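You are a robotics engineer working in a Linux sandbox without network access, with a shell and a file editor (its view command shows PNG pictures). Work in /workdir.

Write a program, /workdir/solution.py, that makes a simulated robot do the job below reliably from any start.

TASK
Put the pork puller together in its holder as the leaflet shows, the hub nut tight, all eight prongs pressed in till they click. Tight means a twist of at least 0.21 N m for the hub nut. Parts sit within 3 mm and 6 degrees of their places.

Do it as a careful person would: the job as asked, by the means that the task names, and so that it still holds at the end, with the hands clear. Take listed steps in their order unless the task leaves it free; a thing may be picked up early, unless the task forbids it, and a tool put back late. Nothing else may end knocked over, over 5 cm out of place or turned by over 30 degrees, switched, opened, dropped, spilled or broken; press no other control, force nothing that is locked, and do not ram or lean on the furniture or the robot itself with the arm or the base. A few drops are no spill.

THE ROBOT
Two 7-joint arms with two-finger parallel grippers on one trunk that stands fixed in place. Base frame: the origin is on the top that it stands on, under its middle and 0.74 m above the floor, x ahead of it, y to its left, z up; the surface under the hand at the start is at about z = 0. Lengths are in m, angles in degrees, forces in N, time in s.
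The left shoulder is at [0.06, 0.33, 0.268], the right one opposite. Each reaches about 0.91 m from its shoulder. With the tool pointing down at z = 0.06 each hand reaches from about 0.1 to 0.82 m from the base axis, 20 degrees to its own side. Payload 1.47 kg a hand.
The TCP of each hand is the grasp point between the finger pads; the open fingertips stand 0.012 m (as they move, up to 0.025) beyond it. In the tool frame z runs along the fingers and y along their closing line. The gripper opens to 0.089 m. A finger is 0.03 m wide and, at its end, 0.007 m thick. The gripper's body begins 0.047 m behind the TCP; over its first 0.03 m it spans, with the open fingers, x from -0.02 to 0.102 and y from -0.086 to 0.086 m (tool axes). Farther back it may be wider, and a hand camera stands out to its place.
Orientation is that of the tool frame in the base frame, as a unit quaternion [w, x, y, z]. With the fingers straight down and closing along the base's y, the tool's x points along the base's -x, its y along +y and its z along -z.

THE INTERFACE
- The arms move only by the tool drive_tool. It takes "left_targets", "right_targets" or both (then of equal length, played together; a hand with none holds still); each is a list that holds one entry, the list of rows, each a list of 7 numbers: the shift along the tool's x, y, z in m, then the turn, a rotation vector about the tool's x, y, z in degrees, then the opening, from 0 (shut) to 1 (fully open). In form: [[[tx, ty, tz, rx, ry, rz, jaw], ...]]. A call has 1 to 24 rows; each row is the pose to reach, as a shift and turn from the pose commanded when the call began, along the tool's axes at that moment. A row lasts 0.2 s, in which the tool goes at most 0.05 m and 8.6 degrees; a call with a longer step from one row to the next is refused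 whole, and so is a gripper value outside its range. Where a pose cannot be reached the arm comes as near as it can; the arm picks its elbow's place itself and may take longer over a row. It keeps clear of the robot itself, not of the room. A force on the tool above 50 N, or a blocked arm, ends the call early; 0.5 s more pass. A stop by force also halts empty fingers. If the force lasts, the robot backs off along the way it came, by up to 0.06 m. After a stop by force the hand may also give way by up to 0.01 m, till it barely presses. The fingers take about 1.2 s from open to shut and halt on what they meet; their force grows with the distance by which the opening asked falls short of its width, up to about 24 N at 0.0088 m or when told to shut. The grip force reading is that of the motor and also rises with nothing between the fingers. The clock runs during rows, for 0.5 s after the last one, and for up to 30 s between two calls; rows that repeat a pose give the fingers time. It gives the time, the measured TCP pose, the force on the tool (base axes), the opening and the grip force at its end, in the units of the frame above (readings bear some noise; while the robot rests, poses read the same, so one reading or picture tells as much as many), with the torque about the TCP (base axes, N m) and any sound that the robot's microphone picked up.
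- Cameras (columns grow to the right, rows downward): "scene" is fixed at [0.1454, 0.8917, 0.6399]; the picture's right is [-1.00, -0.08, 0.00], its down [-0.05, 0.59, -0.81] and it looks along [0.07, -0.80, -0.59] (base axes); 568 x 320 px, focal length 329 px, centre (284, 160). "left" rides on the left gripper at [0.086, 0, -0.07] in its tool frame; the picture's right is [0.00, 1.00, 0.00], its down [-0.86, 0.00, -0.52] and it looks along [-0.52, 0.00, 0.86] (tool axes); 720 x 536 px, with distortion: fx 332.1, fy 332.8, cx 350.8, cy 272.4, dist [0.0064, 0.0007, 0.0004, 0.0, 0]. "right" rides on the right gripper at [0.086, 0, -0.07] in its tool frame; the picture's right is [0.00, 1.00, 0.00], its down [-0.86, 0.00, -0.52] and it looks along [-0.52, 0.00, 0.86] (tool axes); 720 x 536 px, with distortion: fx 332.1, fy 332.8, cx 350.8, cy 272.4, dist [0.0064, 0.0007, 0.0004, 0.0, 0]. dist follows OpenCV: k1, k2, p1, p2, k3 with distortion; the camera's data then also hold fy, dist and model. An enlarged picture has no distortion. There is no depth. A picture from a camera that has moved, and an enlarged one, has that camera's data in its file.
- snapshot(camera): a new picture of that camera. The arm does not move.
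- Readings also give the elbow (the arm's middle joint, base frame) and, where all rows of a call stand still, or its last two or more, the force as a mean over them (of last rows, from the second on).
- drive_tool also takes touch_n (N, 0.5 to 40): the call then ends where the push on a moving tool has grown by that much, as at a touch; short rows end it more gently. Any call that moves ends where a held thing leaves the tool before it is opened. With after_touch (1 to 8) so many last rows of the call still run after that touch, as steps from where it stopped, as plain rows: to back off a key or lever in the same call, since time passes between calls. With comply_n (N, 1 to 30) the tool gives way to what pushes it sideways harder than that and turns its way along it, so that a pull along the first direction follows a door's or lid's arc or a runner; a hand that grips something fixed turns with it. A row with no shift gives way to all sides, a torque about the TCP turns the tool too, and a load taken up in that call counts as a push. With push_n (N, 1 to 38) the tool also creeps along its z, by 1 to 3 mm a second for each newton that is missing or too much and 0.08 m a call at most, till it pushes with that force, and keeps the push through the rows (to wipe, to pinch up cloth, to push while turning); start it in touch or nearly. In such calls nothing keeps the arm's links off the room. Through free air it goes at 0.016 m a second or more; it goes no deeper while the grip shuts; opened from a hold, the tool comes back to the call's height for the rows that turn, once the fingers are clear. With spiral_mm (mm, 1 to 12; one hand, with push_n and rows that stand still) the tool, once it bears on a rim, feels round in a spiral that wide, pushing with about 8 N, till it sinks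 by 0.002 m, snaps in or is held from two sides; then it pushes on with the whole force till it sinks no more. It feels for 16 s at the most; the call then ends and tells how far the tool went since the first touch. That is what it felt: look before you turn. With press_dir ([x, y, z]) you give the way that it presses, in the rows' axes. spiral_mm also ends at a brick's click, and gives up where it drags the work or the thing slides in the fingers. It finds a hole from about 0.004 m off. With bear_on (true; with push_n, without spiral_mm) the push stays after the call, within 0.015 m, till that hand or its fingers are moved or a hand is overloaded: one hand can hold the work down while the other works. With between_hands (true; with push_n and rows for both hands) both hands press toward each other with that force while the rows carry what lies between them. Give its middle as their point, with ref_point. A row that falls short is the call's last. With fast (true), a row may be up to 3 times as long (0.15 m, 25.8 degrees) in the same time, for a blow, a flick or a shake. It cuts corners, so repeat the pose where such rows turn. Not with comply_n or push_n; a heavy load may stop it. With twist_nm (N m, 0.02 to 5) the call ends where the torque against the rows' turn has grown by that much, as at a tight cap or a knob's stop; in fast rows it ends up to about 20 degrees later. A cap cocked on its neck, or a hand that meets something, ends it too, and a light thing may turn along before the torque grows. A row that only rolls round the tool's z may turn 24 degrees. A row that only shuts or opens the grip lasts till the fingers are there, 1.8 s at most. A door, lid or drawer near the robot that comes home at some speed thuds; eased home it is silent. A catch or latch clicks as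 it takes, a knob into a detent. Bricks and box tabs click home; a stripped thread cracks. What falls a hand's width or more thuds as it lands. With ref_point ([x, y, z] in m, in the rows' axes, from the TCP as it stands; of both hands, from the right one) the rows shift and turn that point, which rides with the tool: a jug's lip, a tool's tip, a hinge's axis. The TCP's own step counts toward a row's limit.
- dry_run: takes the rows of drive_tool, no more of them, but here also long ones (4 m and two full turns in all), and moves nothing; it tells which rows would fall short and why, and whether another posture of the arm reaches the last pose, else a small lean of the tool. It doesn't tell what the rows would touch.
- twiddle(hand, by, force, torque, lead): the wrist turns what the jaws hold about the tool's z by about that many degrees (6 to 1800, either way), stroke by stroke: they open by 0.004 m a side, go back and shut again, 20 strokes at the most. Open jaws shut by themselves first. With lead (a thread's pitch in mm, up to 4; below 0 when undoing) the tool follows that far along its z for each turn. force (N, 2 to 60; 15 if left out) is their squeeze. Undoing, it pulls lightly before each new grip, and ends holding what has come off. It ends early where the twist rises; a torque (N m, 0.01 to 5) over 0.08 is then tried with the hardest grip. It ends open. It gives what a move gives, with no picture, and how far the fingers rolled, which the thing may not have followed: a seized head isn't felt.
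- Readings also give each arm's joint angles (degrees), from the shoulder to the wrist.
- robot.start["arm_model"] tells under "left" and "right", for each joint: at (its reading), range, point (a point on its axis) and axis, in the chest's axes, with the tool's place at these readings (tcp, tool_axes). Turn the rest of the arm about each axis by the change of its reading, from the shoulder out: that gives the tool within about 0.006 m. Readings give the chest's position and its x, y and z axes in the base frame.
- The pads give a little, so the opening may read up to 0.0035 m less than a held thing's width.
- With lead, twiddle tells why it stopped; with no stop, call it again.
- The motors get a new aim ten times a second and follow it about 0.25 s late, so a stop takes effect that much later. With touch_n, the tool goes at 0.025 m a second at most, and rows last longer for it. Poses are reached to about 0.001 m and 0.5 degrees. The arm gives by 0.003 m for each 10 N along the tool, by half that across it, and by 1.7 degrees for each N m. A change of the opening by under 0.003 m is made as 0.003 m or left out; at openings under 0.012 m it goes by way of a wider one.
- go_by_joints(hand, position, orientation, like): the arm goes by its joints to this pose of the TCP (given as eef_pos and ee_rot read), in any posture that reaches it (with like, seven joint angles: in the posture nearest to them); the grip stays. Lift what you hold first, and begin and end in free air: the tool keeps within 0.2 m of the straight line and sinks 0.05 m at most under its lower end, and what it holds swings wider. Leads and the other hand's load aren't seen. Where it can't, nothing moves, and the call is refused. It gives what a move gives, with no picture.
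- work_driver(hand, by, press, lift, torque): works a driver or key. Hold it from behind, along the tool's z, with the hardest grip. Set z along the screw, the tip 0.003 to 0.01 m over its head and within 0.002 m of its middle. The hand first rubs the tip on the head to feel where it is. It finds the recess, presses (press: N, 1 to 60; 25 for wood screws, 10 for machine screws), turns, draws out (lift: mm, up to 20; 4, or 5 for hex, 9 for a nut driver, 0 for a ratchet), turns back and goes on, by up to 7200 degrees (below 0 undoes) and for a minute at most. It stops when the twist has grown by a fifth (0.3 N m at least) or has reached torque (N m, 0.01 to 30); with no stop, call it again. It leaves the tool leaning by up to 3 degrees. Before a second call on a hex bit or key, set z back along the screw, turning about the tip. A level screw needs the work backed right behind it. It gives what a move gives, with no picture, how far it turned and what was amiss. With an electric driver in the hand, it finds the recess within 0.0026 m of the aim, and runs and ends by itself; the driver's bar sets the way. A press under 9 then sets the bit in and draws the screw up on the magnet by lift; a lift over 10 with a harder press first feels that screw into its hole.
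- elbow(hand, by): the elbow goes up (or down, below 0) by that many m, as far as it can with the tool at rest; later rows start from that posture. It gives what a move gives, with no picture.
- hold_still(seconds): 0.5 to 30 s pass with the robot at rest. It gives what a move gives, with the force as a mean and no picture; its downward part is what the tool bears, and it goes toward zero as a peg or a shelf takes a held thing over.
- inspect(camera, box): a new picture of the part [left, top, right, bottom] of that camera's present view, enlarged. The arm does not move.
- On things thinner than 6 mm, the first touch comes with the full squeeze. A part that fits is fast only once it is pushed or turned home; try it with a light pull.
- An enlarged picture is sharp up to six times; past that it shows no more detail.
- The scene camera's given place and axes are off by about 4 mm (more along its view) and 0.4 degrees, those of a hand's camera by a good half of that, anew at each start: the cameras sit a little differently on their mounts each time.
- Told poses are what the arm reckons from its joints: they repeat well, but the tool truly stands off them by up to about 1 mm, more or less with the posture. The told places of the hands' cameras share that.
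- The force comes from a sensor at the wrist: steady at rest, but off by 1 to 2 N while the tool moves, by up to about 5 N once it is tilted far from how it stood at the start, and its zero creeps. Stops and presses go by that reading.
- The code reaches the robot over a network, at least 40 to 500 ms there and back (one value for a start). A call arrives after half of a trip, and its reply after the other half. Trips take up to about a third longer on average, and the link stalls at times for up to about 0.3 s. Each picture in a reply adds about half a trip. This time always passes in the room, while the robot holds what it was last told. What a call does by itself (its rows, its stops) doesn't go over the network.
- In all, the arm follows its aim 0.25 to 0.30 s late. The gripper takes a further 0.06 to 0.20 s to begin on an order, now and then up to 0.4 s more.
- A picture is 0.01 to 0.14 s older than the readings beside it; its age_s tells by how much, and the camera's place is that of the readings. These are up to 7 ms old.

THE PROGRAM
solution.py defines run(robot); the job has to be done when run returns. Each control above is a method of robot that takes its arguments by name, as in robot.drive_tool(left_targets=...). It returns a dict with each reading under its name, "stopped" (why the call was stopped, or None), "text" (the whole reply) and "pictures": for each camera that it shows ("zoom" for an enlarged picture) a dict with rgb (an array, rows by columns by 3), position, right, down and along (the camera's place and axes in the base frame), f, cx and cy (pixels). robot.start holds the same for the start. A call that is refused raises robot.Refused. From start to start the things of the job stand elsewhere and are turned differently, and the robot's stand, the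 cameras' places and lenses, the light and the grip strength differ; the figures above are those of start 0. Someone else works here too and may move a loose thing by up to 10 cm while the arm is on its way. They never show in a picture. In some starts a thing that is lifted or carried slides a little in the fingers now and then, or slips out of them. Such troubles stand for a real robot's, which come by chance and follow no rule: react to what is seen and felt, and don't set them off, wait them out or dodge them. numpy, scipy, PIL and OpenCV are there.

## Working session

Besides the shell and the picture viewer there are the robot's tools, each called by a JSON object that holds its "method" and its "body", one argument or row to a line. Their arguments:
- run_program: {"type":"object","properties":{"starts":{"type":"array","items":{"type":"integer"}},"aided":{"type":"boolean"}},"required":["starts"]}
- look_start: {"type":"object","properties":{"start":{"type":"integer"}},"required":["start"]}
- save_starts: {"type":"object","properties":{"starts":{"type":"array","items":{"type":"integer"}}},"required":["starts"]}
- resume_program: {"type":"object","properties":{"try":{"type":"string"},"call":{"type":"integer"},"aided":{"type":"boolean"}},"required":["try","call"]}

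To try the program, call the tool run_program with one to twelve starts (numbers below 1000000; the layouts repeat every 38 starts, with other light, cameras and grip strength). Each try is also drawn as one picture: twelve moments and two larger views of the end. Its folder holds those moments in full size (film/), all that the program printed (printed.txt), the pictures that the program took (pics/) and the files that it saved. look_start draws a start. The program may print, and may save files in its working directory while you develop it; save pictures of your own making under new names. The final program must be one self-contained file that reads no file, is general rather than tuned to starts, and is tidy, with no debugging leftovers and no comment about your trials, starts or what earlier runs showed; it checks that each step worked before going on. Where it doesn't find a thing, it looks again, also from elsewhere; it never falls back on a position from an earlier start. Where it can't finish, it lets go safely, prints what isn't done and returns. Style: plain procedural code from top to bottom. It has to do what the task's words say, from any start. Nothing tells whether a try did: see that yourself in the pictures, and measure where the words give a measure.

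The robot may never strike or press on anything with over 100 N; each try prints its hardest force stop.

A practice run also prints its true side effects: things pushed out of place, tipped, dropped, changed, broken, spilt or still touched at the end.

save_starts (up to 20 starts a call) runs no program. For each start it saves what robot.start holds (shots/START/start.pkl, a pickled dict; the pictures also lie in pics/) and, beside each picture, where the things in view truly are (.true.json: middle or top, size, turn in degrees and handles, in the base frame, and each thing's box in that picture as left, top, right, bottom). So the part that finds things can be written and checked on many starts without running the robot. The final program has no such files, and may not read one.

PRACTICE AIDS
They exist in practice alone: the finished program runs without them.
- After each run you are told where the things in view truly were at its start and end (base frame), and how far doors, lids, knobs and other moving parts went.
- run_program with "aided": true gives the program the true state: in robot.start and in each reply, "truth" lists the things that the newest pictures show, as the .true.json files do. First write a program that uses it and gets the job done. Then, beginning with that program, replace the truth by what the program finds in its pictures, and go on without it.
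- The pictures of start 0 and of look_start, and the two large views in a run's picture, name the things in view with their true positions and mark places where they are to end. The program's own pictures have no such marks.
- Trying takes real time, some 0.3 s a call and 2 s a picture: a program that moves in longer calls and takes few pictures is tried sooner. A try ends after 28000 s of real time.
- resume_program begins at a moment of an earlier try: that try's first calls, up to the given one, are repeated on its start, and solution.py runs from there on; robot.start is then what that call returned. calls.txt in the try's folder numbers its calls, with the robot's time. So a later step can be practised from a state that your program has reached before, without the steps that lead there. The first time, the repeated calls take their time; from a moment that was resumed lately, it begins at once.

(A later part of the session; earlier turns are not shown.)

```bash
cd /workdir; cat src/e_move.py
```

```text
# ---------------------------------------------------------------- the robot

job = SimpleNamespace()
FULL_OPENING = 0.0888
SHOULDER = 0.268
PACE = 0.04
OUTWARD = {'left': 1, 'right': -1}
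RESTING_JOINTS = [-45, -11, 0, 105, 0, 85, 0]


class Setback(Exception):
    """A step went wrong in a way that a fresh attempt may mend."""


def measured(hand):
    w, x, y, z = job.reading[hand + '_ee_rot']
    return job.reading[hand + '_eef_pos'] + job.offset[hand], Rotation.from_quat([x, y, z, w]).as_matrix()


def opening_of(hand):
    return job.reading[hand + '_opening']


def raised(pose, height):
    return pose[0] + UP * height, pose[1]


def note_reply(reply):
    job.reading = reply
    job.heard += [line for line in reply['text'].split('\n') if line.startswith('heard')]
    log_reply(reply)  #D


def note_loss(name, pose, place):
    """Notes where a lost part last stood, and where to look for it: all over, the nearest places first and twice."""
    spots = [place * [1, 1, 0], job.poses['holder'][0] + 0.01 * UP]
    spots += [np.array([x, y, 0]) for x in (0.14, 0.36, 0.58) for y in np.arange(-0.55, 0.56, 0.22)]
    places = [(spot, []) for spot in sorted(spots, key=lambda spot: length((spot - place)[:2]))]
    job.lost[name] = pose, places[:9] + places[:4] + places[9:]


def check_hold(hand):
    name = job.held
    if name and hand == job.hand and opening_of(hand) < max(job.width - 8 * MM, job.width / 2):
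        job.held, place = None, chain(measured(hand), job.grip)[0]
        back = (job.origin[0] - place) * [1, 1, 0]
        note_loss(name, job.origin, place + unit(back) * min(length(back), 0.04))
        raise Setback(f'the {name} slipped out of the fingers')


def mishap(trouble):
    """A setback that counts against the pose in which the hand last set to work."""
    job.mishaps.append(job.goal)
    return Setback(trouble)


def rows_for(hand, poses):
    steps = [chain(inverse(job.aim[hand]), pose) for pose in poses]
    return {hand + '_targets': [[[*np.round([*shift, *turn_of(axes)], 6).tolist(), job.jaw[hand]] for shift, axes in steps]]}


def in_rows(last, path):
    """The path with poses put in, so that no step is longer than a row may be."""
    stops = []
    for pose in path:
        shift, spin = pose[0] - last[0], turn_of(pose[1] @ last[1].T)
        count = int(max(length(shift) / PACE, length(spin) / 8)) + 1
        stops += [(last[0] + shift * k / count, turn(spin * k / count) @ last[1]) for k in range(1, count + 1)]
        last = pose
    return stops


def drive(hand, path, **options):
    """Moves the tool along straight lines through the poses. Tells whether it came to the end."""
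    while path:
        path = in_rows(job.aim[hand], path)
        stops, path = path[:24], path[24:]
        note_reply(job.robot.drive_tool(**rows_for(hand, stops), **options))
        aim, real = stops[-1], measured(hand)
        error, twist = real[0] - aim[0], turn_of(real[1] @ aim[1].T)
        arrived = not job.reading['stopped'] and length(error) < 6 * MM and length(twist) < 3
        log_drive(hand, aim, error, twist, len(stops), options)  #D
        share = 0.5 if arrived else 1
        job.aim[hand] = aim[0] + share * error, turn(share * twist) @ aim[1]
        check_hold(hand)
        if not arrived:
            return False
    return True


def trim(hand, pose, point):
    """Drives to the pose, and again till the tool's point that matters is well in place."""
    for _ in range(4):
        drive(hand, [pose], touch_n=8)
        if job.reading['stopped'] or length((to_base(measured(hand), to_local(pose, point)) - point)[:2]) < 0.45 * MM:
            break


def set_fingers(hand, opening):
    job.jaw[hand] = min(opening / FULL_OPENING, 1)
    if abs(opening_of(hand) - opening) > 2 * MM:
        note_reply(job.robot.drive_tool(**rows_for(hand, [job.aim[hand]])))


def told_camera(picture):
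    left, _, right = np.linalg.svd(np.array([picture['right'], picture['down'], picture['along']]).T)
    return np.array(picture['position']), left @ right


def make_view(hand, picture):
    position, axes = told_camera(picture)
    return prepare(SimpleNamespace(
        rgb=picture['rgb'], pose=chain((position + job.offset[hand], axes), job.mount_error[hand]),
        focal=np.array([picture['f'], picture.get('fy', picture['f'])]), bulge=picture.get('dist', [0])[0],
        centre=np.array([picture['cx'], picture['cy']]) - 0.5,
        screens=[(finger_shape(opening_of(hand)), measured(hand))]))


def wide_view(hand):
    return make_view(hand, job.robot.snapshot(camera=hand)['pictures'][hand])


def with_colours(view):
    view.masks = colour_masks(view)
    return view


def close_view(hand, points, margin):
    """An enlarged picture of the points with a margin (m) around them."""
    mount, focal, centre, size = job.camera[hand]
    local = to_local(chain(measured(hand), mount), np.reshape(points, (-1, 3)))
    pixels, reach = local[:, :2] / local[:, 2:] * focal + centre, margin / local[:, 2:] * focal
    low, high = np.clip((pixels - reach).min(0), 0, size), np.clip((pixels + reach).max(0), 0, size)
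    finest = max(1 / 6, 0.2 * MM * focal / local[:, 2].min())
    half = size / 2 * min(max(*((high - low) / size), finest), 0.95)
    middle = np.clip((low + high) / 2, half, size - half)
    box = [int(value) for value in (*(middle - half), *(middle + half))]
    return make_view(hand, job.robot.inspect(camera=hand, box=box)['pictures']['zoom'])


# ---------------------------------------------------------------- keeping clear

ROOMY = 0.025


def hand_skin(opening, width=None):
    fingers = finger_shape(opening, width)
    return np.vstack([skin(fingers[:2], 3 * MM), skin(fingers[2:] + HAND_BODY, 9 * MM)])


def lowest_finger(pose, opening):
    return to_base(pose, skin(finger_shape(opening), 0.05))[:, 2].min()


def obstacles(hand, without=()):
    """All that the hand has to keep off: shape, pose and the least gap to leave."""
    other = 'left' if hand == 'right' else 'right'
    origin = standing(0, 0)
    found = [([block((-2000, 2000), (-2000, 2000), (-100, -1.5))], origin, 2 * MM),
             ([block((720, 2000), (-2000, 2000), (0, 2000))], origin, 10 * MM),
             (ARM_BASE, standing(*BASES[hand]), 6 * MM), (MAST, origin, 6 * MM),
             (ARM_BASE + IDLE_ARM, standing(*BASES[other]), 6 * MM)]
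    for name, pose in job.poses.items():
        if name == 'leaflet':
            found.append(([block((-210, 210), (0, 120), (0, 322))], pose, 4 * MM))
        elif name not in without:
            found.append((SHAPES[name], pose, 2 * MM))
    return found


def eaves(without):
    """The space under the guard and the disc, from which there is no way straight up."""
    return [([turned([(radius_of(name) / MM, -200), (radius_of(name) / MM, 5)])], pose, 2 * MM)
            for name, pose in job.poses.items() if name in ('guard', 'disc') and name != without and pose[0][2] > STACK]


def stacked(poses):
    """Many poses as one pair of arrays."""
    return np.array([pose[0] for pose in poses]), np.array([pose[1] for pose in poses])


def dot(first, second):
    return (first * second).sum(-1)


def arm_posture(hand, poses):
    """With the elbow upright: what the joints have to spare at each pose, as a gap, and points along wrist and forearm."""
    (places, axes), shoulder = poses, BASES[hand] + UP * SHOULDER
    along = axes[:, :, 2]
    forearm = places - 0.247 * along - shoulder
    for _ in range(6):
        hinge = unit(np.cross(forearm, along))
        offset = np.cross(hinge, along)
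        wrist = places - 0.247 * along + 0.076 * offset
        span, out = length(wrist - shoulder), unit(wrist - shoulder)
        level = unit(np.cross(UP, out))
        slope = np.arccos(np.clip((span ** 2 + 0.351 ** 2 - 0.298 ** 2) / (2 * span * 0.351), -1, 1))[:, None] + 0.2225
        forearm = np.cos(slope) * out + np.sin(slope) * np.cross(level, out)
    twist, bend, roll = np.degrees(np.arccos(np.clip(
        [dot(level, hinge), dot(forearm, along), -dot(offset, axes[:, :, 0])], -1, 1)))
    spare = [span - 0.15, 0.635 - span, (120 - twist) * MM / 2, (bend - 8) * MM, (150 - bend) * MM, (155 - roll) * MM / 4]
    balls = [places - along * k for k in (0.19, 0.25)] + [wrist - forearm * k for k in (0, 0.06, 0.12, 0.18)]
    return np.min(spare, axis=0), np.stack(balls, 1)


def gaps_left(poses, points, things):
    """For the points at each pose and for each obstacle, the gap that is left beyond its least gap, up to ROOMY.

    The points are taken in clusters, and only those clusters are looked into that may hold the nearest.
    """
    points = points[np.lexsort(np.floor(points / 0.03).T)]
    clusters = np.pad(points, ((0, -len(points) % 40), (0, 0)), 'edge').reshape(-1, 40, 3)
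    middles = clusters.mean(1)
    sizes, gaps = length(clusters - middles[:, None]).max(1), np.full((len(things), len(poses[0])), ROOMY)
    for row, (shape, place, least) in zip(gaps, things):
        places, axes = to_local(place, poses[0])[:, None], poses[1].transpose(0, 2, 1) @ place[1]
        near = np.flatnonzero(distance(shape, places[:, 0]) < length(points).max() + ROOMY + least)
        rough = distance(shape, middles @ axes[near] + places[near]) - least
        k, cluster = np.nonzero(rough - sizes < np.minimum((rough + sizes).min(1, keepdims=True), ROOMY))
        np.minimum.at(row, near[k], distance(shape, clusters[cluster] @ axes[near[k]] + places[near[k]]).min(1) - least)
    return gaps.T


def spare_room(hand, poses, points, things):
    """For each pose and obstacle, the gap that hand and arm leave beyond its least gap; last, the same for the joints."""
    joints, balls = arm_posture(hand, poses)
    room = gaps_left(poses, points, things)
    for column, (shape, place, least) in zip(room.T, things):
        if shape is not ARM_BASE:
            column[:] = np.minimum(column, distance(shape, to_local(place, balls)).min(1) - 0.055 - least)
    return np.c_[room, np.minimum(joints, ROOMY)]


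def arm_terms(hand, pose):
    """The pose as bearing and radius about the arm's base, height, the tool's swing (two values) and its roll."""
    away = pose[0] - BASES[hand]
    axes = turn(-UP * heading(away)) @ pose[1] * [1, -1, -1]
    pivot = np.cross(UP, axes[:, 2])
    swing = pivot / max(length(pivot), 1e-9) * tilt_of((None, axes))
    return np.array([heading(away), length(away[:2]), away[2], *swing[:2], heading((turn(-swing) @ axes)[:, 0])])


def arm_pose(hand, terms):
    bearing, radius, height, swing_x, swing_y, roll = terms
    axes = turn(UP * bearing) @ turn([swing_x, swing_y, 0]) @ turn(UP * roll) * [1, -1, -1]
    return BASES[hand] + (*around(radius, bearing), height), axes


def route(hand, goal, height, reach=1, ease=0):
    """Poses that rise to the height, swing round the arm's base within the reach, and come down to the goal.

    Ease is the share of the swing, at either end, over which the arm is drawn in to that reach.
    """
    ends = [arm_terms(hand, job.aim[hand]), arm_terms(hand, goal)]
    wound = job.reading[hand + '_joint angles'][6] * OUTWARD[hand]
    ends[0][5] = wound + wrap(ends[0][5] - wound)
    tops = [np.array([bearing, max(radius, min(0.1 + 0.7 * height, 0.22, reach)) if height > z else radius, max(height, z), *rest])
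            for bearing, radius, z, *rest in ends]
    swing = [np.array([bearing, min(radius, reach), *rest])
             for bearing, radius, *rest in np.array([[1 - ease, ease], [ease, 1 - ease]]) @ tops]
    corners, poses = [ends[0], tops[0], *swing, tops[1], ends[1]], []
    for first, second in zip(corners, corners[1:]):
        change = abs(second - first)
        way = length([np.radians(change[0]) * max(first[1], second[1]), *change[1:3]])
        count = int(np.ceil(max(way / PACE, (change[0] + length(change[3:])) / 8) * 1.05))
        poses += [arm_pose(hand, first + (second - first) * k / count) for k in range(1, count + 1)]
    return poses or [goal]


def clear_route(hand, goal):
    """The lowest route on which the hand and what it holds pass all that is in the way."""
    things, points = obstacles(hand), hand_skin(opening_of(hand))
    if job.held:
        points = np.vstack([points, to_base(job.grip, skin(SHAPES[job.held], 9 * MM))])
    ends = stacked([job.aim[hand], goal])
    at_ends, best, best_slack = spare_room(hand, ends, points, things), None, -np.inf
    inner, outer = sorted(length((ends[0] - BASES[hand])[:, :2]).tolist())
    swings = [(1, 0)] + [(0.42, 0), (0.42, 0.4)] * (outer > 0.46) + [(inner, 0)] * (inner < 0.22)
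    for swing, height in product(swings, np.arange(min(*ends[0][:, 2], 0.4), 0.45, 0.02)):
        path = route(hand, goal, height, *swing)
        away, room = length(stacked(path)[0][:, None] - ends[0]), spare_room(hand, stacked(path), points, things)
        slack = (room - np.minimum((at_ends - 2 * MM + 0.1 * away[..., None]).min(1), [0.02] * len(things) + [0])).min()
        if slack > best_slack and (room > np.minimum(at_ends.min(0), 0) - 1.5 * MM)[:, :-1].all():
            best, best_slack = path, slack
        if best_slack >= 0:
            break
    if best is None:
        raise mishap(f'the {hand} hand has no clear way')
    log(f'travel {hand} to {goal[0].round(3)} top {max(p[0][2] for p in best):.3f} slack {best_slack / MM:.1f}')  #D
    return best


def in_reach(hand, goal):
    """Asks the robot whether the hand can come down to the goal, and a little beyond."""
    path = route(hand, raised(goal, 0.05), max(goal[0][2] + 0.06, 0.25))
    path = path[::-(len(path) // 23 + 1)][::-1] + [raised(goal, -3 * MM)]
    return 'fall short' not in job.robot.dry_run(**rows_for(hand, path))['text']


def travel(hand, goal):
    """Takes the hand to the goal. An elbow that has sagged is set upright, an arm that is stuck high up is unwound."""
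    job.goal = hand, goal
    for attempt in range(3):
        arrived = drive(hand, clear_route(hand, goal))
        if not arrived and job.reading['stopped']:
            break
        if not arrived and attempt == 1 and job.aim[hand][0][2] > 0.24:
            reset_arm(hand)
        elif not arrived or abs(job.reading[hand + '_joint angles'][2]) > 30:
            note_reply(job.robot.elbow(hand=hand, by=0.2))
        if arrived:
            return
    raise mishap(f'the {hand} hand did not get where it was sent')


def lookout(hand, bearing):
    """A high pose with the camera looking straight down."""
    return arm_pose(hand, [bearing * OUTWARD[hand], 0.29, 0.37, 0, -31, 0])


def resting(hand, bearing=45):
    """A high, upright pose with the elbow above the shoulder."""
    return arm_pose(hand, [bearing * OUTWARD[hand], 0.42, 0.37, 0, 0, 0])


def reset_arm(hand):
    """From high up, brings the arm to its resting pose in its plain posture."""
    position, axes = resting(hand)
    x, y, z, w = Rotation.from_matrix(axes).as_quat()
    note_reply(job.robot.go_by_joints(hand=hand, position=position.tolist(), orientation=[w, x, y, z], like=RESTING_JOINTS))
    job.aim[hand] = measured(hand)


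def park(hand):
    if length(job.aim[hand][0] - resting(hand)[0]) > 0.02:
        travel(hand, resting(hand))
        if np.abs(np.subtract(job.reading[hand + '_joint angles'], RESTING_JOINTS)).max() > 15:
            reset_arm(hand)


def use(hand):
    """Parks the other arm, so that this one has the table to itself."""
    park('left' if hand == 'right' else 'right')
    job.hand = hand
```

```bash
cd /workdir; sed -n 1,500p src/f_task.py
```

```text
# ---------------------------------------------------------------- looking around

FURNITURE = ['leaflet', 'holder', 'rack']
LOOSE_PARTS = ['guard', 'disc', 'sleeve', 'nut']
FAR_MERIT = 0.28
NEAR_MERIT = 0.36
TRACE = 0.16


def bodies(without=()):
    return [(SHAPES[name], pose) for name, pose in job.poses.items() if name not in without]


def loaded_rack():
    return SHAPES['rack'] + [solid for name in job.racked for solid in set_at(SHAPES[name], RACK_PLACES[name])]


def set_rack(pose):
    job.poses['rack'] = pose
    job.poses.update({name: chain(pose, standing(*np.array(RACK_PLACES[name]) * MM)) for name in job.racked})


def survey(bearings):
    views = []
    for hand in BASES:
        use(hand)
        set_fingers(hand, FULL_OPENING)
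        for bearing in bearings:
            travel(hand, lookout(hand, bearing))
            views.append(with_colours(wide_view(hand)))
    return views


def recognise(names, views):
    """Notes where the views show those of the things that are missing. Of two in one place, the likelier counts."""
    found = [(name, merit, pose) for name in names if name not in job.poses
             for pose, merit in candidates(name, loaded_rack() if name == 'rack' else SHAPES[name], views, bodies())]
    for name, merit, pose in sorted(found, key=merit_of, reverse=True):
        if merit > FAR_MERIT and name not in job.poses and all(length(pose[0] - at[0]) > 0.025 for at in job.poses.values()):
            log(f'find {name} {show(pose)} q{merit:.2f}')  #D
            job.poses[name] = pose
            if name == 'rack':
                set_rack(pose)


def find_things(names):
    """Looks the table over, again from other places if need be. Only the furniture has to be found here."""
    views = []
    for bearings in ((50, 8, -35), (70, 30, -14, -60)):
        if any(name not in job.poses for name in names):
            views += survey(bearings)
            recognise([name for name in names if name in FURNITURE], views)
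            recognise([name for name in names if name in LOOSE_PARTS], views)
    missing = [name for name in FURNITURE if name not in job.poses]
    if missing:
        raise Setback('not found: ' + ', '.join(missing))


def in_sight(hand, tool, spots):
    """How well the hand's camera would see each of the spots with the tool at the pose."""
    mount, focal, centre, size = job.camera[hand]
    camera = chain(tool, mount)
    local = to_local(camera, spots)
    pixels = local[:, :2] / local[:, 2:] * focal + centre
    seen = ((pixels > 40) & (pixels < size - 40)).all(1)
    seen[seen] = unhidden(spots[seen], camera[0], [(finger_shape(FULL_OPENING), tool), *TRUNK, *bodies()])
    return seen / np.maximum(length(local), 0.45)


def roomy_poses(hand, terms):
    """Those of the poses, given in the arm's terms, at which the open hand has room to spare."""
    poses = [arm_pose(hand, values) for values in terms]
    room = spare_room(hand, stacked(poses), hand_skin(FULL_OPENING), obstacles(hand))
    return [pose for pose, gaps in zip(poses, room) if gaps.min() > 8 * MM]


def look_round(spots, tried):
    """Three enlarged views from high up, chosen so that each spot shows in most of them, and from different sides.

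    Their places are added to the list of those that have been tried.
    """
    options = [(hand, pose) for hand in BASES for pose in roomy_poses(hand, [
        [bearing * OUTWARD[hand], radius, 0.37, 0, lean, 0]
        for bearing in range(-60, 76, 15) for radius, lean in ((0.22, -31), (0.33, -31), (0.42, 0))])]
    sights = np.array([in_sight(hand, pose, spots) for hand, pose in options])
    eyes = np.array([chain(pose, job.camera[hand][0])[0] for hand, pose in options])
    wanted, views = np.ones(len(spots)), []
    for _ in range(3):
        novelty = np.min([np.ones(len(eyes)), *[length(eyes - eye) / 0.2 for eye in tried]], axis=0)
        best = np.argmax(sights @ wanted * novelty * [1 + 0.2 * (hand == job.hand) for hand, _ in options])
        wanted[sights[best] > 0] *= 0.5
        tried.append(eyes[best])
        hand, pose = options[best]
        use(hand)
        set_fingers(hand, FULL_OPENING)
        travel(hand, pose)
        views.append(with_colours(close_view(hand, spots, 0.02)))
    return views


def look_closer(name, guess, grounds):
    """Measures a stray part in views of its own; tells whether it is there."""
    points = to_base(guess, skin(SHAPES[name], height_of(name) / 4))
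    views = look_round(points[::len(points) // 60 + 1], [])
    log_search(name, views, guess[0])  #D
    cells = open_cells(points.mean(0), 0.03, job.poses['leaflet'])
    guesses = [guess, *likely_poses(name, views, job.poses, cells, grounds)[:4], *[flipped(name, guess)] * (name not in COLOURS)]
    pose, merit = max((fit_stray(name, guess, views, bodies()) for guess in guesses), key=merit_of)
    if merit > NEAR_MERIT:
        job.poses[name] = pose
        log_truth('found', job.hand, name)  #D
    return merit > NEAR_MERIT


def find_stray(name):
    """Searches the table and the top of the stack for a part. It may also be where it last stood, or in its seat."""
    if name not in job.lost:
        note_loss(name, seat_of(name), job.poses['holder'][0])
    (last, places), grounds = job.lost[name], ground_heights(bodies())
    while places:
        place, tried = places[0]
        on_stack = place[2] > 0
        cells = open_cells(place, 0.085 if on_stack else 0.16, job.poses['leaflet'])
        few = tuple(cells[::len(cells) // 100 + 1].T)
        views = look_round(MAP[few] + grounds[0 if on_stack else 1][few][:, None] * UP, tried) if len(cells) else []
        del places[0]
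        if not views:
            continue
        log_search(name, views, place)  #D
        guesses = [last, seat_of(name), raised(seat_of(name), 0.016), *likely_poses(name, views, job.poses, cells, grounds)]
        found = sorted((fit_stray(name, guess, views, bodies()) for guess in guesses), key=merit_of, reverse=True)
        elsewhere = [result for result in found if length(result[0][0] - found[0][0][0]) > height_of(name)]
        if any(merit > FAR_MERIT and look_closer(name, pose, grounds) for pose, merit in found[:1] + elsewhere[:1]):
            return
    raise Setback(f'the {name} is nowhere to be seen')


def wrist_sweep(hand, height):
    """Poses over the holder, or nearly so, through which the wrist can roll as far as may be."""
    bearing, radius = arm_terms(hand, job.poses['holder'])[:2]
    sweeps = []
    for aside, above in product((0, 0.03, 0.06, 0.09), (0, 0.05)):
        reach = min(radius, 0.57) + aside * np.sign(0.38 - radius)
        poses = [arm_pose(hand, [bearing, reach, height + above, 0, 0, roll]) for roll in range(-120, 121, 10)]
        roomy = spare_room(hand, stacked(poses), hand_skin(FULL_OPENING), obstacles(hand)).min(1) > 6 * MM
        stretches = np.split(np.flatnonzero(roomy), np.flatnonzero(np.diff(np.flatnonzero(roomy)) > 1) + 1)
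        sweeps += [(len(numbers) - 60 * (aside + above), [poses[k] for k in numbers]) for numbers in stretches if len(numbers)]
    return max(sweeps, key=lambda sweep: sweep[0], default=(0, []))[1]


def calibrate(hand):
    """Finds how the camera truly sits on the hand, from views of the holder with the wrist turned."""
    use(hand)
    holder, low, high = job.poses['holder'], wrist_sweep(hand, 0.11), wrist_sweep(hand, 0.22)
    views, marks, pixels = [], [], []
    for share, poses in ((0, high), (0.05, low), (0.5, low), (0.95, low), (1, high)):
        order = np.argsort(abs(np.linspace(0, 1, len(poses)) - share))
        pose = next((poses[k] for k in order if in_reach(hand, poses[k])), None)
        if pose is None or not persist(1, travel, hand, pose):
            continue
        view = close_view(hand, holder[0], 0.085)
        seen, merit = fit([view], SHAPES['holder'], holder, [10, 10, 4, 0.5, 0.5, 3], [12, 12, 0, 0, 0, 2],
                          others=bodies(['holder']))
        if merit > 0.4:
            views.append(view)
            marks.append(to_local(seen, visible_edges(view, SHAPES['holder'], seen)[0]))
            pixels.append(project(view, to_base(seen, marks[-1])))
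    if len(views) < 3:
        raise Setback(f'the {hand} camera did not get a good look at the holder')

    def solved(values):
        return (values[:3], turn(values[3:6])), shifted(holder, [*values[6:8], 0, 0, 0, values[8]], (holder[0], np.eye(3)))

    def misfit(values):
        error, place = solved(values * spread)
        moved = [SimpleNamespace(**{**vars(view), 'pose': chain(view.pose, error)}) for view in views]
        misses = [project(view, to_base(place, mark)) - seen for view, mark, seen in zip(moved, marks, pixels)]
        return np.r_[np.vstack(misses).ravel() * 0.1, values]

    spread = np.array([2.5 * MM] * 3 + [0.3] * 3 + [10 * MM, 10 * MM, 3])
    result = least_squares(misfit, np.zeros(9))
    job.mount_error[hand], place = solved(result.x * spread)
    log(f'calibrate {hand} {(result.x * spread)[:3] / MM} {(result.x * spread)[3:6]} {show(place)} rms {10 * np.std(result.fun[:-9]):.2f}')  #D
    if job.calibrated:
        job.offset[hand] = holder[0] - place[0]
        job.aim[hand] = job.aim[hand][0] + job.offset[hand], job.aim[hand][1]
    else:
        job.poses['holder'] = place
    job.calibrated.append(hand)


# ---------------------------------------------------------------- choosing a grip

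def grip_rule(lows, body, width, approach, release, entry, spins=range(0, 360, 15)):
    """In mm: heights for the fingers' lowest corner over the foot of the standing part, the stretch of the lying part that
    can be gripped, its width, the openings to come and to let go with, and how deep it goes in; then the sides to grip it from."""
    sizes = dict(lows=lows, body=body, width=width, approach=approach, release=release, entry=entry)
    return SimpleNamespace(spins=spins, **{key: np.multiply(value, MM) for key, value in sizes.items()})


GRIPS = {'shaft': grip_rule([96, 114], [60, 136], 12, 36, 36, 35.5),
         'guard': grip_rule([10], [], 32, 56, 52, 98),
         'sleeve': grip_rule([14, 22], [0, 36], 24, 44, 42, 76),
         'disc': grip_rule([11], [], 28, 37, 37, 40, range(45, 360, 90)),
         'nut': grip_rule([4, 8], [0, 18], 28, 48, 42, 9.5),
         **{name: grip_rule([20, 32], [0, 43], 12, 32, 22, 10) for name in PRONGS[:4]},
         **{name: grip_rule([30, 52], [0, 65], 12, 32, 22, 10) for name in PRONGS[4:]}}
SEATS = {'shaft': 16 * MM, 'guard': 74 * MM, 'sleeve': 96 * MM, 'disc': 132 * MM, 'nut': 162.5 * MM}
STEPS = [*SEATS, *PRONGS]
NUT_DOWN = 156 * MM


def seat_of(name):
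    """The pose that the part takes when it is put in its place."""
    if name in PRONGS:
        kind, _, number = name.split()
        return chain(job.poses['disc'], standing(*np.array([*SOCKETS[kind][int(number) - 1], 6]) * MM))
    base = job.poses['holder'][0] if name == 'shaft' else to_base(job.poses['shaft'], UP * height_of('shaft'))
    return standing(*base[:2], SEATS[name], yaw_of(job.poses['holder']))


def set_disc(pose):
    job.poses['disc'] = pose
    job.poses.update({name: seat_of(name) for name in PRONGS if name in job.placed})


def spun(pose, spin):
    return chain(pose, standing(0, 0, 0, spin))


def tool_on(name, lean, low, depth=None):
    """The tool's pose in the part's frame. With a depth, the fingers reach only so far past a lying part's axis."""
    axes, cos, sin = turn([0, lean, 0]) * [1, -1, -1], np.cos(np.radians(lean)), abs(np.sin(np.radians(lean)))
    past = 10 * MM * sin if depth is None else depth - 16 * MM * cos
    return np.array([-np.sign(lean) * past, 0, low + 16 * MM * sin]) - axes[:, 2] * fingertip(GRIPS[name].width), axes


def cross_grips(name):
    """Grips across a lying part from either end, with the pads' deepest corner anywhere along it.

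    Only with the tool halfway between upright and level can the part then be stood on the table.
    """
    (start, end), middle, radius, grips = GRIPS[name].body, height_of(name) / 2, GRIPS[name].width / 2, []
    for corner, lean, depth in product(np.arange(start + 2 * MM, end + 0.025, 7 * MM), (88, -88, 74, -74, 60, -60, 45, -45),
                                       np.unique(np.round([radius - 0.8 * MM, radius - 3 * MM, radius / 2], 4))):
        slope = abs(np.radians(lean))
        held = np.clip([corner - min(depth * np.tan(slope), 0.032), corner + depth / np.tan(slope)], start, end)
        if np.ptp(held) > 4 * MM:
            tool, cost = tool_on(name, lean, corner - 0.032 * np.sin(slope), depth), 0.04 / depth + 0.06 / np.ptp(held)
            bonus = 18 * (abs(lean) == 45 and corner > 0.022 and name != 'shaft')
            grips += [(cost + 150 * abs(held.mean() - middle) - bonus, tool),
                      (cost + 150 * abs(start + end - held.mean() - middle) - bonus * (name == 'sleeve'),
                       chain(((start + end) * UP, turn([180, 0, 0])), tool))]
    return grips


def end_grips(name):
    """Grips from end to end of a lying part, for one that has rolled against something."""
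    height = height_of(name)
    return [(8 + 40 / depth + abs(offset) / 2, (np.array([fingertip(height) - depth * MM, offset * MM, height / 2]),
                                                turn([0, -90, 0]) @ turn(UP * side)))
            for side, offset, depth in product((-90, 90), (0, 6, -6, 11, -11, 14, -14), (2.5, 4.5, 9))]


def grip_styles(name, to_seat):
    """Ways to hold the part as it now rests: a cost and the tool's pose on it, by the width that it has there."""
    rule, tilt = GRIPS[name], tilt_of(job.poses[name])
    styles, lying = {rule.width: []}, tilt > 30 and len(rule.body)
    if tilt < 70 or not lying:
        styles[rule.width] += [(8 * k + max(lean / 3, -lean / 2), tool_on(name, lean, low))
                               for k, low in enumerate(rule.lows if name in job.lost else rule.lows[:1])
                               for lean in (0, 10, 20, 30, 40, -12, -24, -35, -45, -58)]
    if lying and (name == 'shaft' or not to_seat):
        styles[rule.width] += cross_grips(name)
    if lying and not to_seat and height_of(name) < 0.08:
        styles[height_of(name)] = end_grips(name)
    return {width: grips for width, grips in styles.items() if grips}


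def drawn_back(name):
    """A part that lies, or stands close under the stack, is drawn out along the fingers. All else goes straight up."""
    pose = job.poses[name]
    gaps = [distance(shape, to_local(place, pose[0])) for shape, place, _ in eaves(name)]
    return tilt_of(pose) > 30 or (pose[0][2] < 0.0125 and min(gaps, default=1) < 0.03)


def way_out(axes, back):
    """Two shifts by which the tool leaves a grip: up between its fingers, then back or on up."""
    across = axes[..., 1]
    up = unit(UP - across * across[..., 2:])
    return (0.012 * up, 0.012 * up - 0.06 * axes[..., 2]) if back else (0.04 * up, 0.07 * up)


def way_into_open(name):
    """The level shift that takes the lifted part out from under the stack."""
    points = to_base(raised(job.poses[name], 0.012), skin(SHAPES[name], 6 * MM))
    shifts = [(unit((points.mean(0) - job.poses['holder'][0]) * [1, 1, 0]) * step, np.eye(3)) for step in np.arange(0, 0.1, 0.005)]
    return shifts[(gaps_left(stacked(shifts), points, eaves(name)) > 3 * MM).all(1).argmax()][0]


def awkwardness(hand, poses, points, things, back=False, leeway=0):
    """How tight things are for the tool at each of the poses and on its way out; endless where it doesn't fit."""
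    places, axes = poses
    room, (first, last) = np.full((len(places), len(things) + 1), ROOMY), way_out(axes, back)
    room[:, -1] = np.where(axes[:, 2, 2] < -0.05, np.minimum(arm_posture(hand, poses)[0], ROOMY), -1)
    for shift, cloud in ((0, points[::29]), (0, points), (first, points), ((first + last) / 2, points), (last, points)):
        fits = (room.min(1) > -leeway) & (room[:, -1] > 0)
        room[fits] = np.minimum(room[fits], spare_room(hand, ((places + shift)[fits], axes[fits]), cloud, things))
    costs = 10 * ((1 - room / ROOMY) ** 2).sum(1) - 8 / MM * np.minimum(room.min(1), 0)
    for place, failed in (pose for owner, pose in job.mishaps if owner == hand):
        likeness = np.maximum((axes * failed).sum((1, 2)) - 2.4, 0) / 0.6
        costs += (length(places - place) < 0.15) * (3 + 12 * likeness)
    return np.where((room.min(1) > -leeway) & (room[:, -1] > 0), costs, np.inf)


def pick_costs(name, hand, tools, points, leeway):
    """How awkward it is to take the part with the tool at each of the poses, and to bring it out into the open."""
    back, out, things = drawn_back(name), way_into_open(name), obstacles(hand, [name])
    costs = awkwardness(hand, tools, points, things, back, leeway)
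    fits = np.flatnonzero(costs < np.inf)
    places, axes = tools[0][fits], tools[1][fits]
    near, far = way_out(axes, back)
    blocked = (gaps_left((places + far * back, axes), points, eaves(name)) < 0).any(1)
    for shift in (near, far) if out.any() else ():
        blocked |= spare_room(hand, (places + shift + out, axes), points, things).min(1) < -leeway
    costs[fits[blocked]] = np.inf
    return costs


def put_costs(name, hand, tools, points, on_shaft, leeway=0):
    return awkwardness(hand, tools, points, obstacles(hand, [*STEPS[:STEPS.index(name)] * on_shaft, name]), leeway=leeway)


def grip_plans(name, seat):
    """Plans to take the part, those with most room first. If it is only to be moved aside, they may be tight."""
    rule, here, plans = GRIPS[name], job.poses[name], []
    spins = np.array(rule.spins) + (round(heading(here[1][2])) if tilt_of(here) > 30 and name != 'disc' else 0)
    barred = np.where((spins - spins[:, None]) % 90 * (name in KEYED), np.inf, 0)
    for hand, (width, grips) in product(BASES, grip_styles(name, bool(seat)).items()):
        picks, puts = ([chain(part, tool) for (_, tool), part in product(grips, [spun(pose, spin) for spin in spins])]
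                       for pose in (here, seat or here))
        reach = length(here[0] - BASES[hand]) ** 2 + length((seat or here)[0] - BASES[hand]) ** 2
        costs = np.array([[cost + 5 * reach] * len(spins) for cost, _ in grips])[:, :, None] + barred
        if seat:
            points = hand_skin(rule.release, width)
            costs += put_costs(name, hand, stacked(puts), points, name in SEATS).reshape(len(grips), 1, -1)
        put_spins, costs = costs.argmin(2).ravel(), costs.min(2).ravel()
        for extra, play in [(0, rule.approach - rule.width), (5, 7 * MM)][:1 + (name in job.lost)]:
            opening = min(width + play, FULL_OPENING)
            totals = costs + extra + pick_costs(name, hand, stacked(picks), hand_skin(opening, width), 0 if seat else 1.3 * MM)
            plans += [SimpleNamespace(cost=totals[k], hand=hand, width=width, opening=opening, tool=picks[k],
                                      on_part=chain(inverse(here), picks[k]), at_seat=puts[k - k % len(spins) + put_spins[k]])
                      for k in np.flatnonzero(totals < np.inf)]
    return sorted(plans, key=lambda plan: plan.cost)


def choose_grip(name, seat=None):
    """The best plan that the robot itself finds in reach, or None."""
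    plans = grip_plans(name, seat)
    for count, plan in enumerate(plans[:40]):
        use(plan.hand)
        if in_reach(plan.hand, plan.tool) and (not seat or in_reach(plan.hand, plan.at_seat)):
            log_plan(name, seat, plan, count, len(plans))  #D
            return plan
    log(f'no plan of {len(plans)}')  #D
    return None


def choose_place(hand, places, opening, extras=0):
    """Of the places for the held part, the number of the one at which the hand has most room; or None."""
    tools = [chain(place, inverse(job.grip)) for place in places]
    on_shaft = bool(length((places[0][0] - job.poses['holder'][0])[:2]) < 0.02)
    costs = put_costs(job.held, hand, stacked(tools), hand_skin(opening, job.width), on_shaft, 1.5 * MM) + extras
    return next((k for k in np.argsort(costs)[:24] if costs[k] < np.inf and in_reach(hand, tools[k])), None)


# ---------------------------------------------------------------- taking a part

def lose(name):
    """Forgets where a thing was, and gives up the attempt."""
    pose = job.poses.pop(name)
    for carried in job.racked if name == 'rack' else ():
        del job.poses[carried]
    job.racked = [other for other in job.racked if other != name]
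    job.placed = [other for other in job.placed if other != name]
    note_loss(name, pose, pose[0])
    raise mishap(f'the {name} is not where it was')


def shows_countersink(view, pose):
    """The nut's thread starts only at the countersunk end of its bore, which belongs at the bottom."""
    return fit([view], [turned([(5.25, 18)])], pose, [0.25, 0.25, 0.25, 0, 0, 0])[1] > FAR_MERIT


def spot_part(hand, name, search):
    """Measures the part where it is thought to rest, with the rack if it stands in that."""
    pose = job.poses[name]
    ends = ends_of(name, pose)
    if name in job.racked:
        view = close_view(hand, ends, 0.03 + search * MM)
        ranges = [search, search, 0, 0, 0, search / 4]
        rack, merit = fit([view], loaded_rack(), job.poses['rack'], ranges, ranges, (pose[0], np.eye(3)),
                          bodies(['rack', *job.racked]))
        if merit < FAR_MERIT:
            lose('rack')
        set_rack(rack)
        if fit([view], SHAPES[name], job.poses[name], [0.3, 0.3, 0.3, 0.3, 0.3, 0], others=bodies([name]))[1] < TRACE:
            lose(name)
        return
    view = close_view(hand, ends, radius_of(name) + (search + 4) * MM)
    askew = tilt_of(pose) > 0.1
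    spin = search / 2 * (name == 'disc' or tilt_of(pose) > 30)
    spread, ranges = [search, search, 0.5, askew, askew, spin], [search, search, 0, 0, 0, spin]
    seen, merit = fit([view], SHAPES[name], pose, spread, ranges, (ends.mean(0), np.eye(3)), bodies([name]))
    if name in PRONGS and tilt_of(pose) > 30:
        other, other_merit = fit([view], SHAPES[name], flipped(name, seen), [3, 3, 0.5, 1, 1, 2], [4, 4, 0, 0, 0, 2],
                                 (ends.mean(0), np.eye(3)), bodies([name]))
        if other_merit > max(merit + 0.08, NEAR_MERIT):
            job.poses[name] = other
            raise Setback(f'the {name} lies the other way round')
    if merit < (NEAR_MERIT if name in COLOURS else FAR_MERIT):
        lose(name)
    job.poses[name] = seen
    if name == 'nut' and tilt_of(seen) < 30 and shows_countersink(view, seen):
        job.poses[name] = flipped(name, seen)
        raise Setback('the nut stands upside down')


def shut_on(name, plan):
    """With the open fingers round the part, measures it once more and grips it."""
    hand = plan.hand
    spot_part(hand, name, 3)
    tool = chain(job.poses[name], plan.on_part)
    if length(tool[0] - measured(hand)[0]) > 0.8 * MM:
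        trim(hand, tool, to_base(tool, 0.02 * UP))
    set_fingers(hand, 0)
    job.width, job.opening = opening_of(hand), plan.opening
    if not (5 * MM if name in PRONGS else plan.width - 3.5 * MM) < job.width < plan.width + 3.5 * MM:
        raise mishap(f'the fingers did not close on the {name}')
    job.held, job.origin, job.taken_at, job.trips = name, job.poses.pop(name), measured(hand), 0
    job.grip = chain(inverse(measured(hand)), job.origin)
    job.grip[0][1] -= ends_of(name, job.grip)[:, 1].mean()
    job.racked = [other for other in job.racked if other != name]
    log_truth('gripped', hand, name)  #D


def take(name, plan):
    """Grips the part and brings it out into the open. Where that fails, the hand comes out by the same way."""
    hand, shifts = plan.hand, way_out(plan.tool[1], drawn_back(name))
    set_fingers(hand, plan.opening)
    travel(hand, (plan.tool[0] + shifts[1], plan.tool[1]))
    spot_part(hand, name, 12)
    tool = chain(job.poses[name], plan.on_part)
    if pick_costs(name, hand, stacked([tool]), hand_skin(plan.opening, plan.width), 1.6 * MM)[0] == np.inf:
        raise Setback(f'the {name} needs another grip')
    (near, far), out = ((tool[0] + shift, tool[1]) for shift in shifts), way_into_open(name)
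    trim(hand, far, to_base(far, 0.02 * UP))
    try:
        if not drive(hand, [near, tool], touch_n=4) and length(measured(hand)[0] - tool[0]) > 2 * MM:
            raise mishap(f'the fingers did not get down to the {name}')
        shut_on(name, plan)
        drive(hand, [near], touch_n=15)
        if opening_of(hand) < job.width - 1.5 * MM:
            set_down(hand)
            note_loss(name, job.poses.pop(name), job.origin[0])
            raise mishap(f'the {name} slid through the fingers')
        drive(hand, [(place + out, axes) for place, axes in [near] * bool(out.any()) + [far]], touch_n=15)
    except Setback:
        set_fingers(hand, plan.opening)
        for pose in (near, far):
            drive(hand, [pose], touch_n=6)
        raise


def set_down(hand):
    """Lowers the held part, which is over the place where it is to be left, till it rests, and lets go."""
    name = job.held
    drive(hand, [raised(chain(job.origin, inverse(job.grip)), -1 * MM)], touch_n=3)
    job.held, job.poses[name] = None, job.origin
    set_fingers(hand, job.opening)


def openness(spots, without=()):
    """How far each spot is from the things that hinder a hand."""
    gaps = [distance(shape, to_local(pose, spots)) for shape, pose in bodies(without)]
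    gaps += [length((spots - place)[..., :2]) - 0.12 for place in (*BASES.values(), 0, job.poses['holder'][0])]
    return np.min(gaps, axis=0)


def free_spots(name, hand):
    """Places on the table in easy reach, with room all round and near where the held part was; and their costs."""
    spots = np.array([(x, y, 0.02) for x in np.arange(0.18, 0.47, 0.04) for y in np.arange(-0.6, 0.61, 0.04)])
    spots = spots[length(spots - BASES[hand]) < 0.56]
    gaps = openness(spots) - max(radius_of(name), height_of(name) / 2)
    costs, best = 15 * length(spots - job.origin[0]) - 150 * np.minimum(gaps, 0.08), []
    for k in np.argsort(costs):
        if gaps[k] > 0.02 and len(best) < 10 and all(length(spots[k] - spots[other]) > 0.06 for other in best):
            best.append(k)
    return spots[best], costs[best]
```

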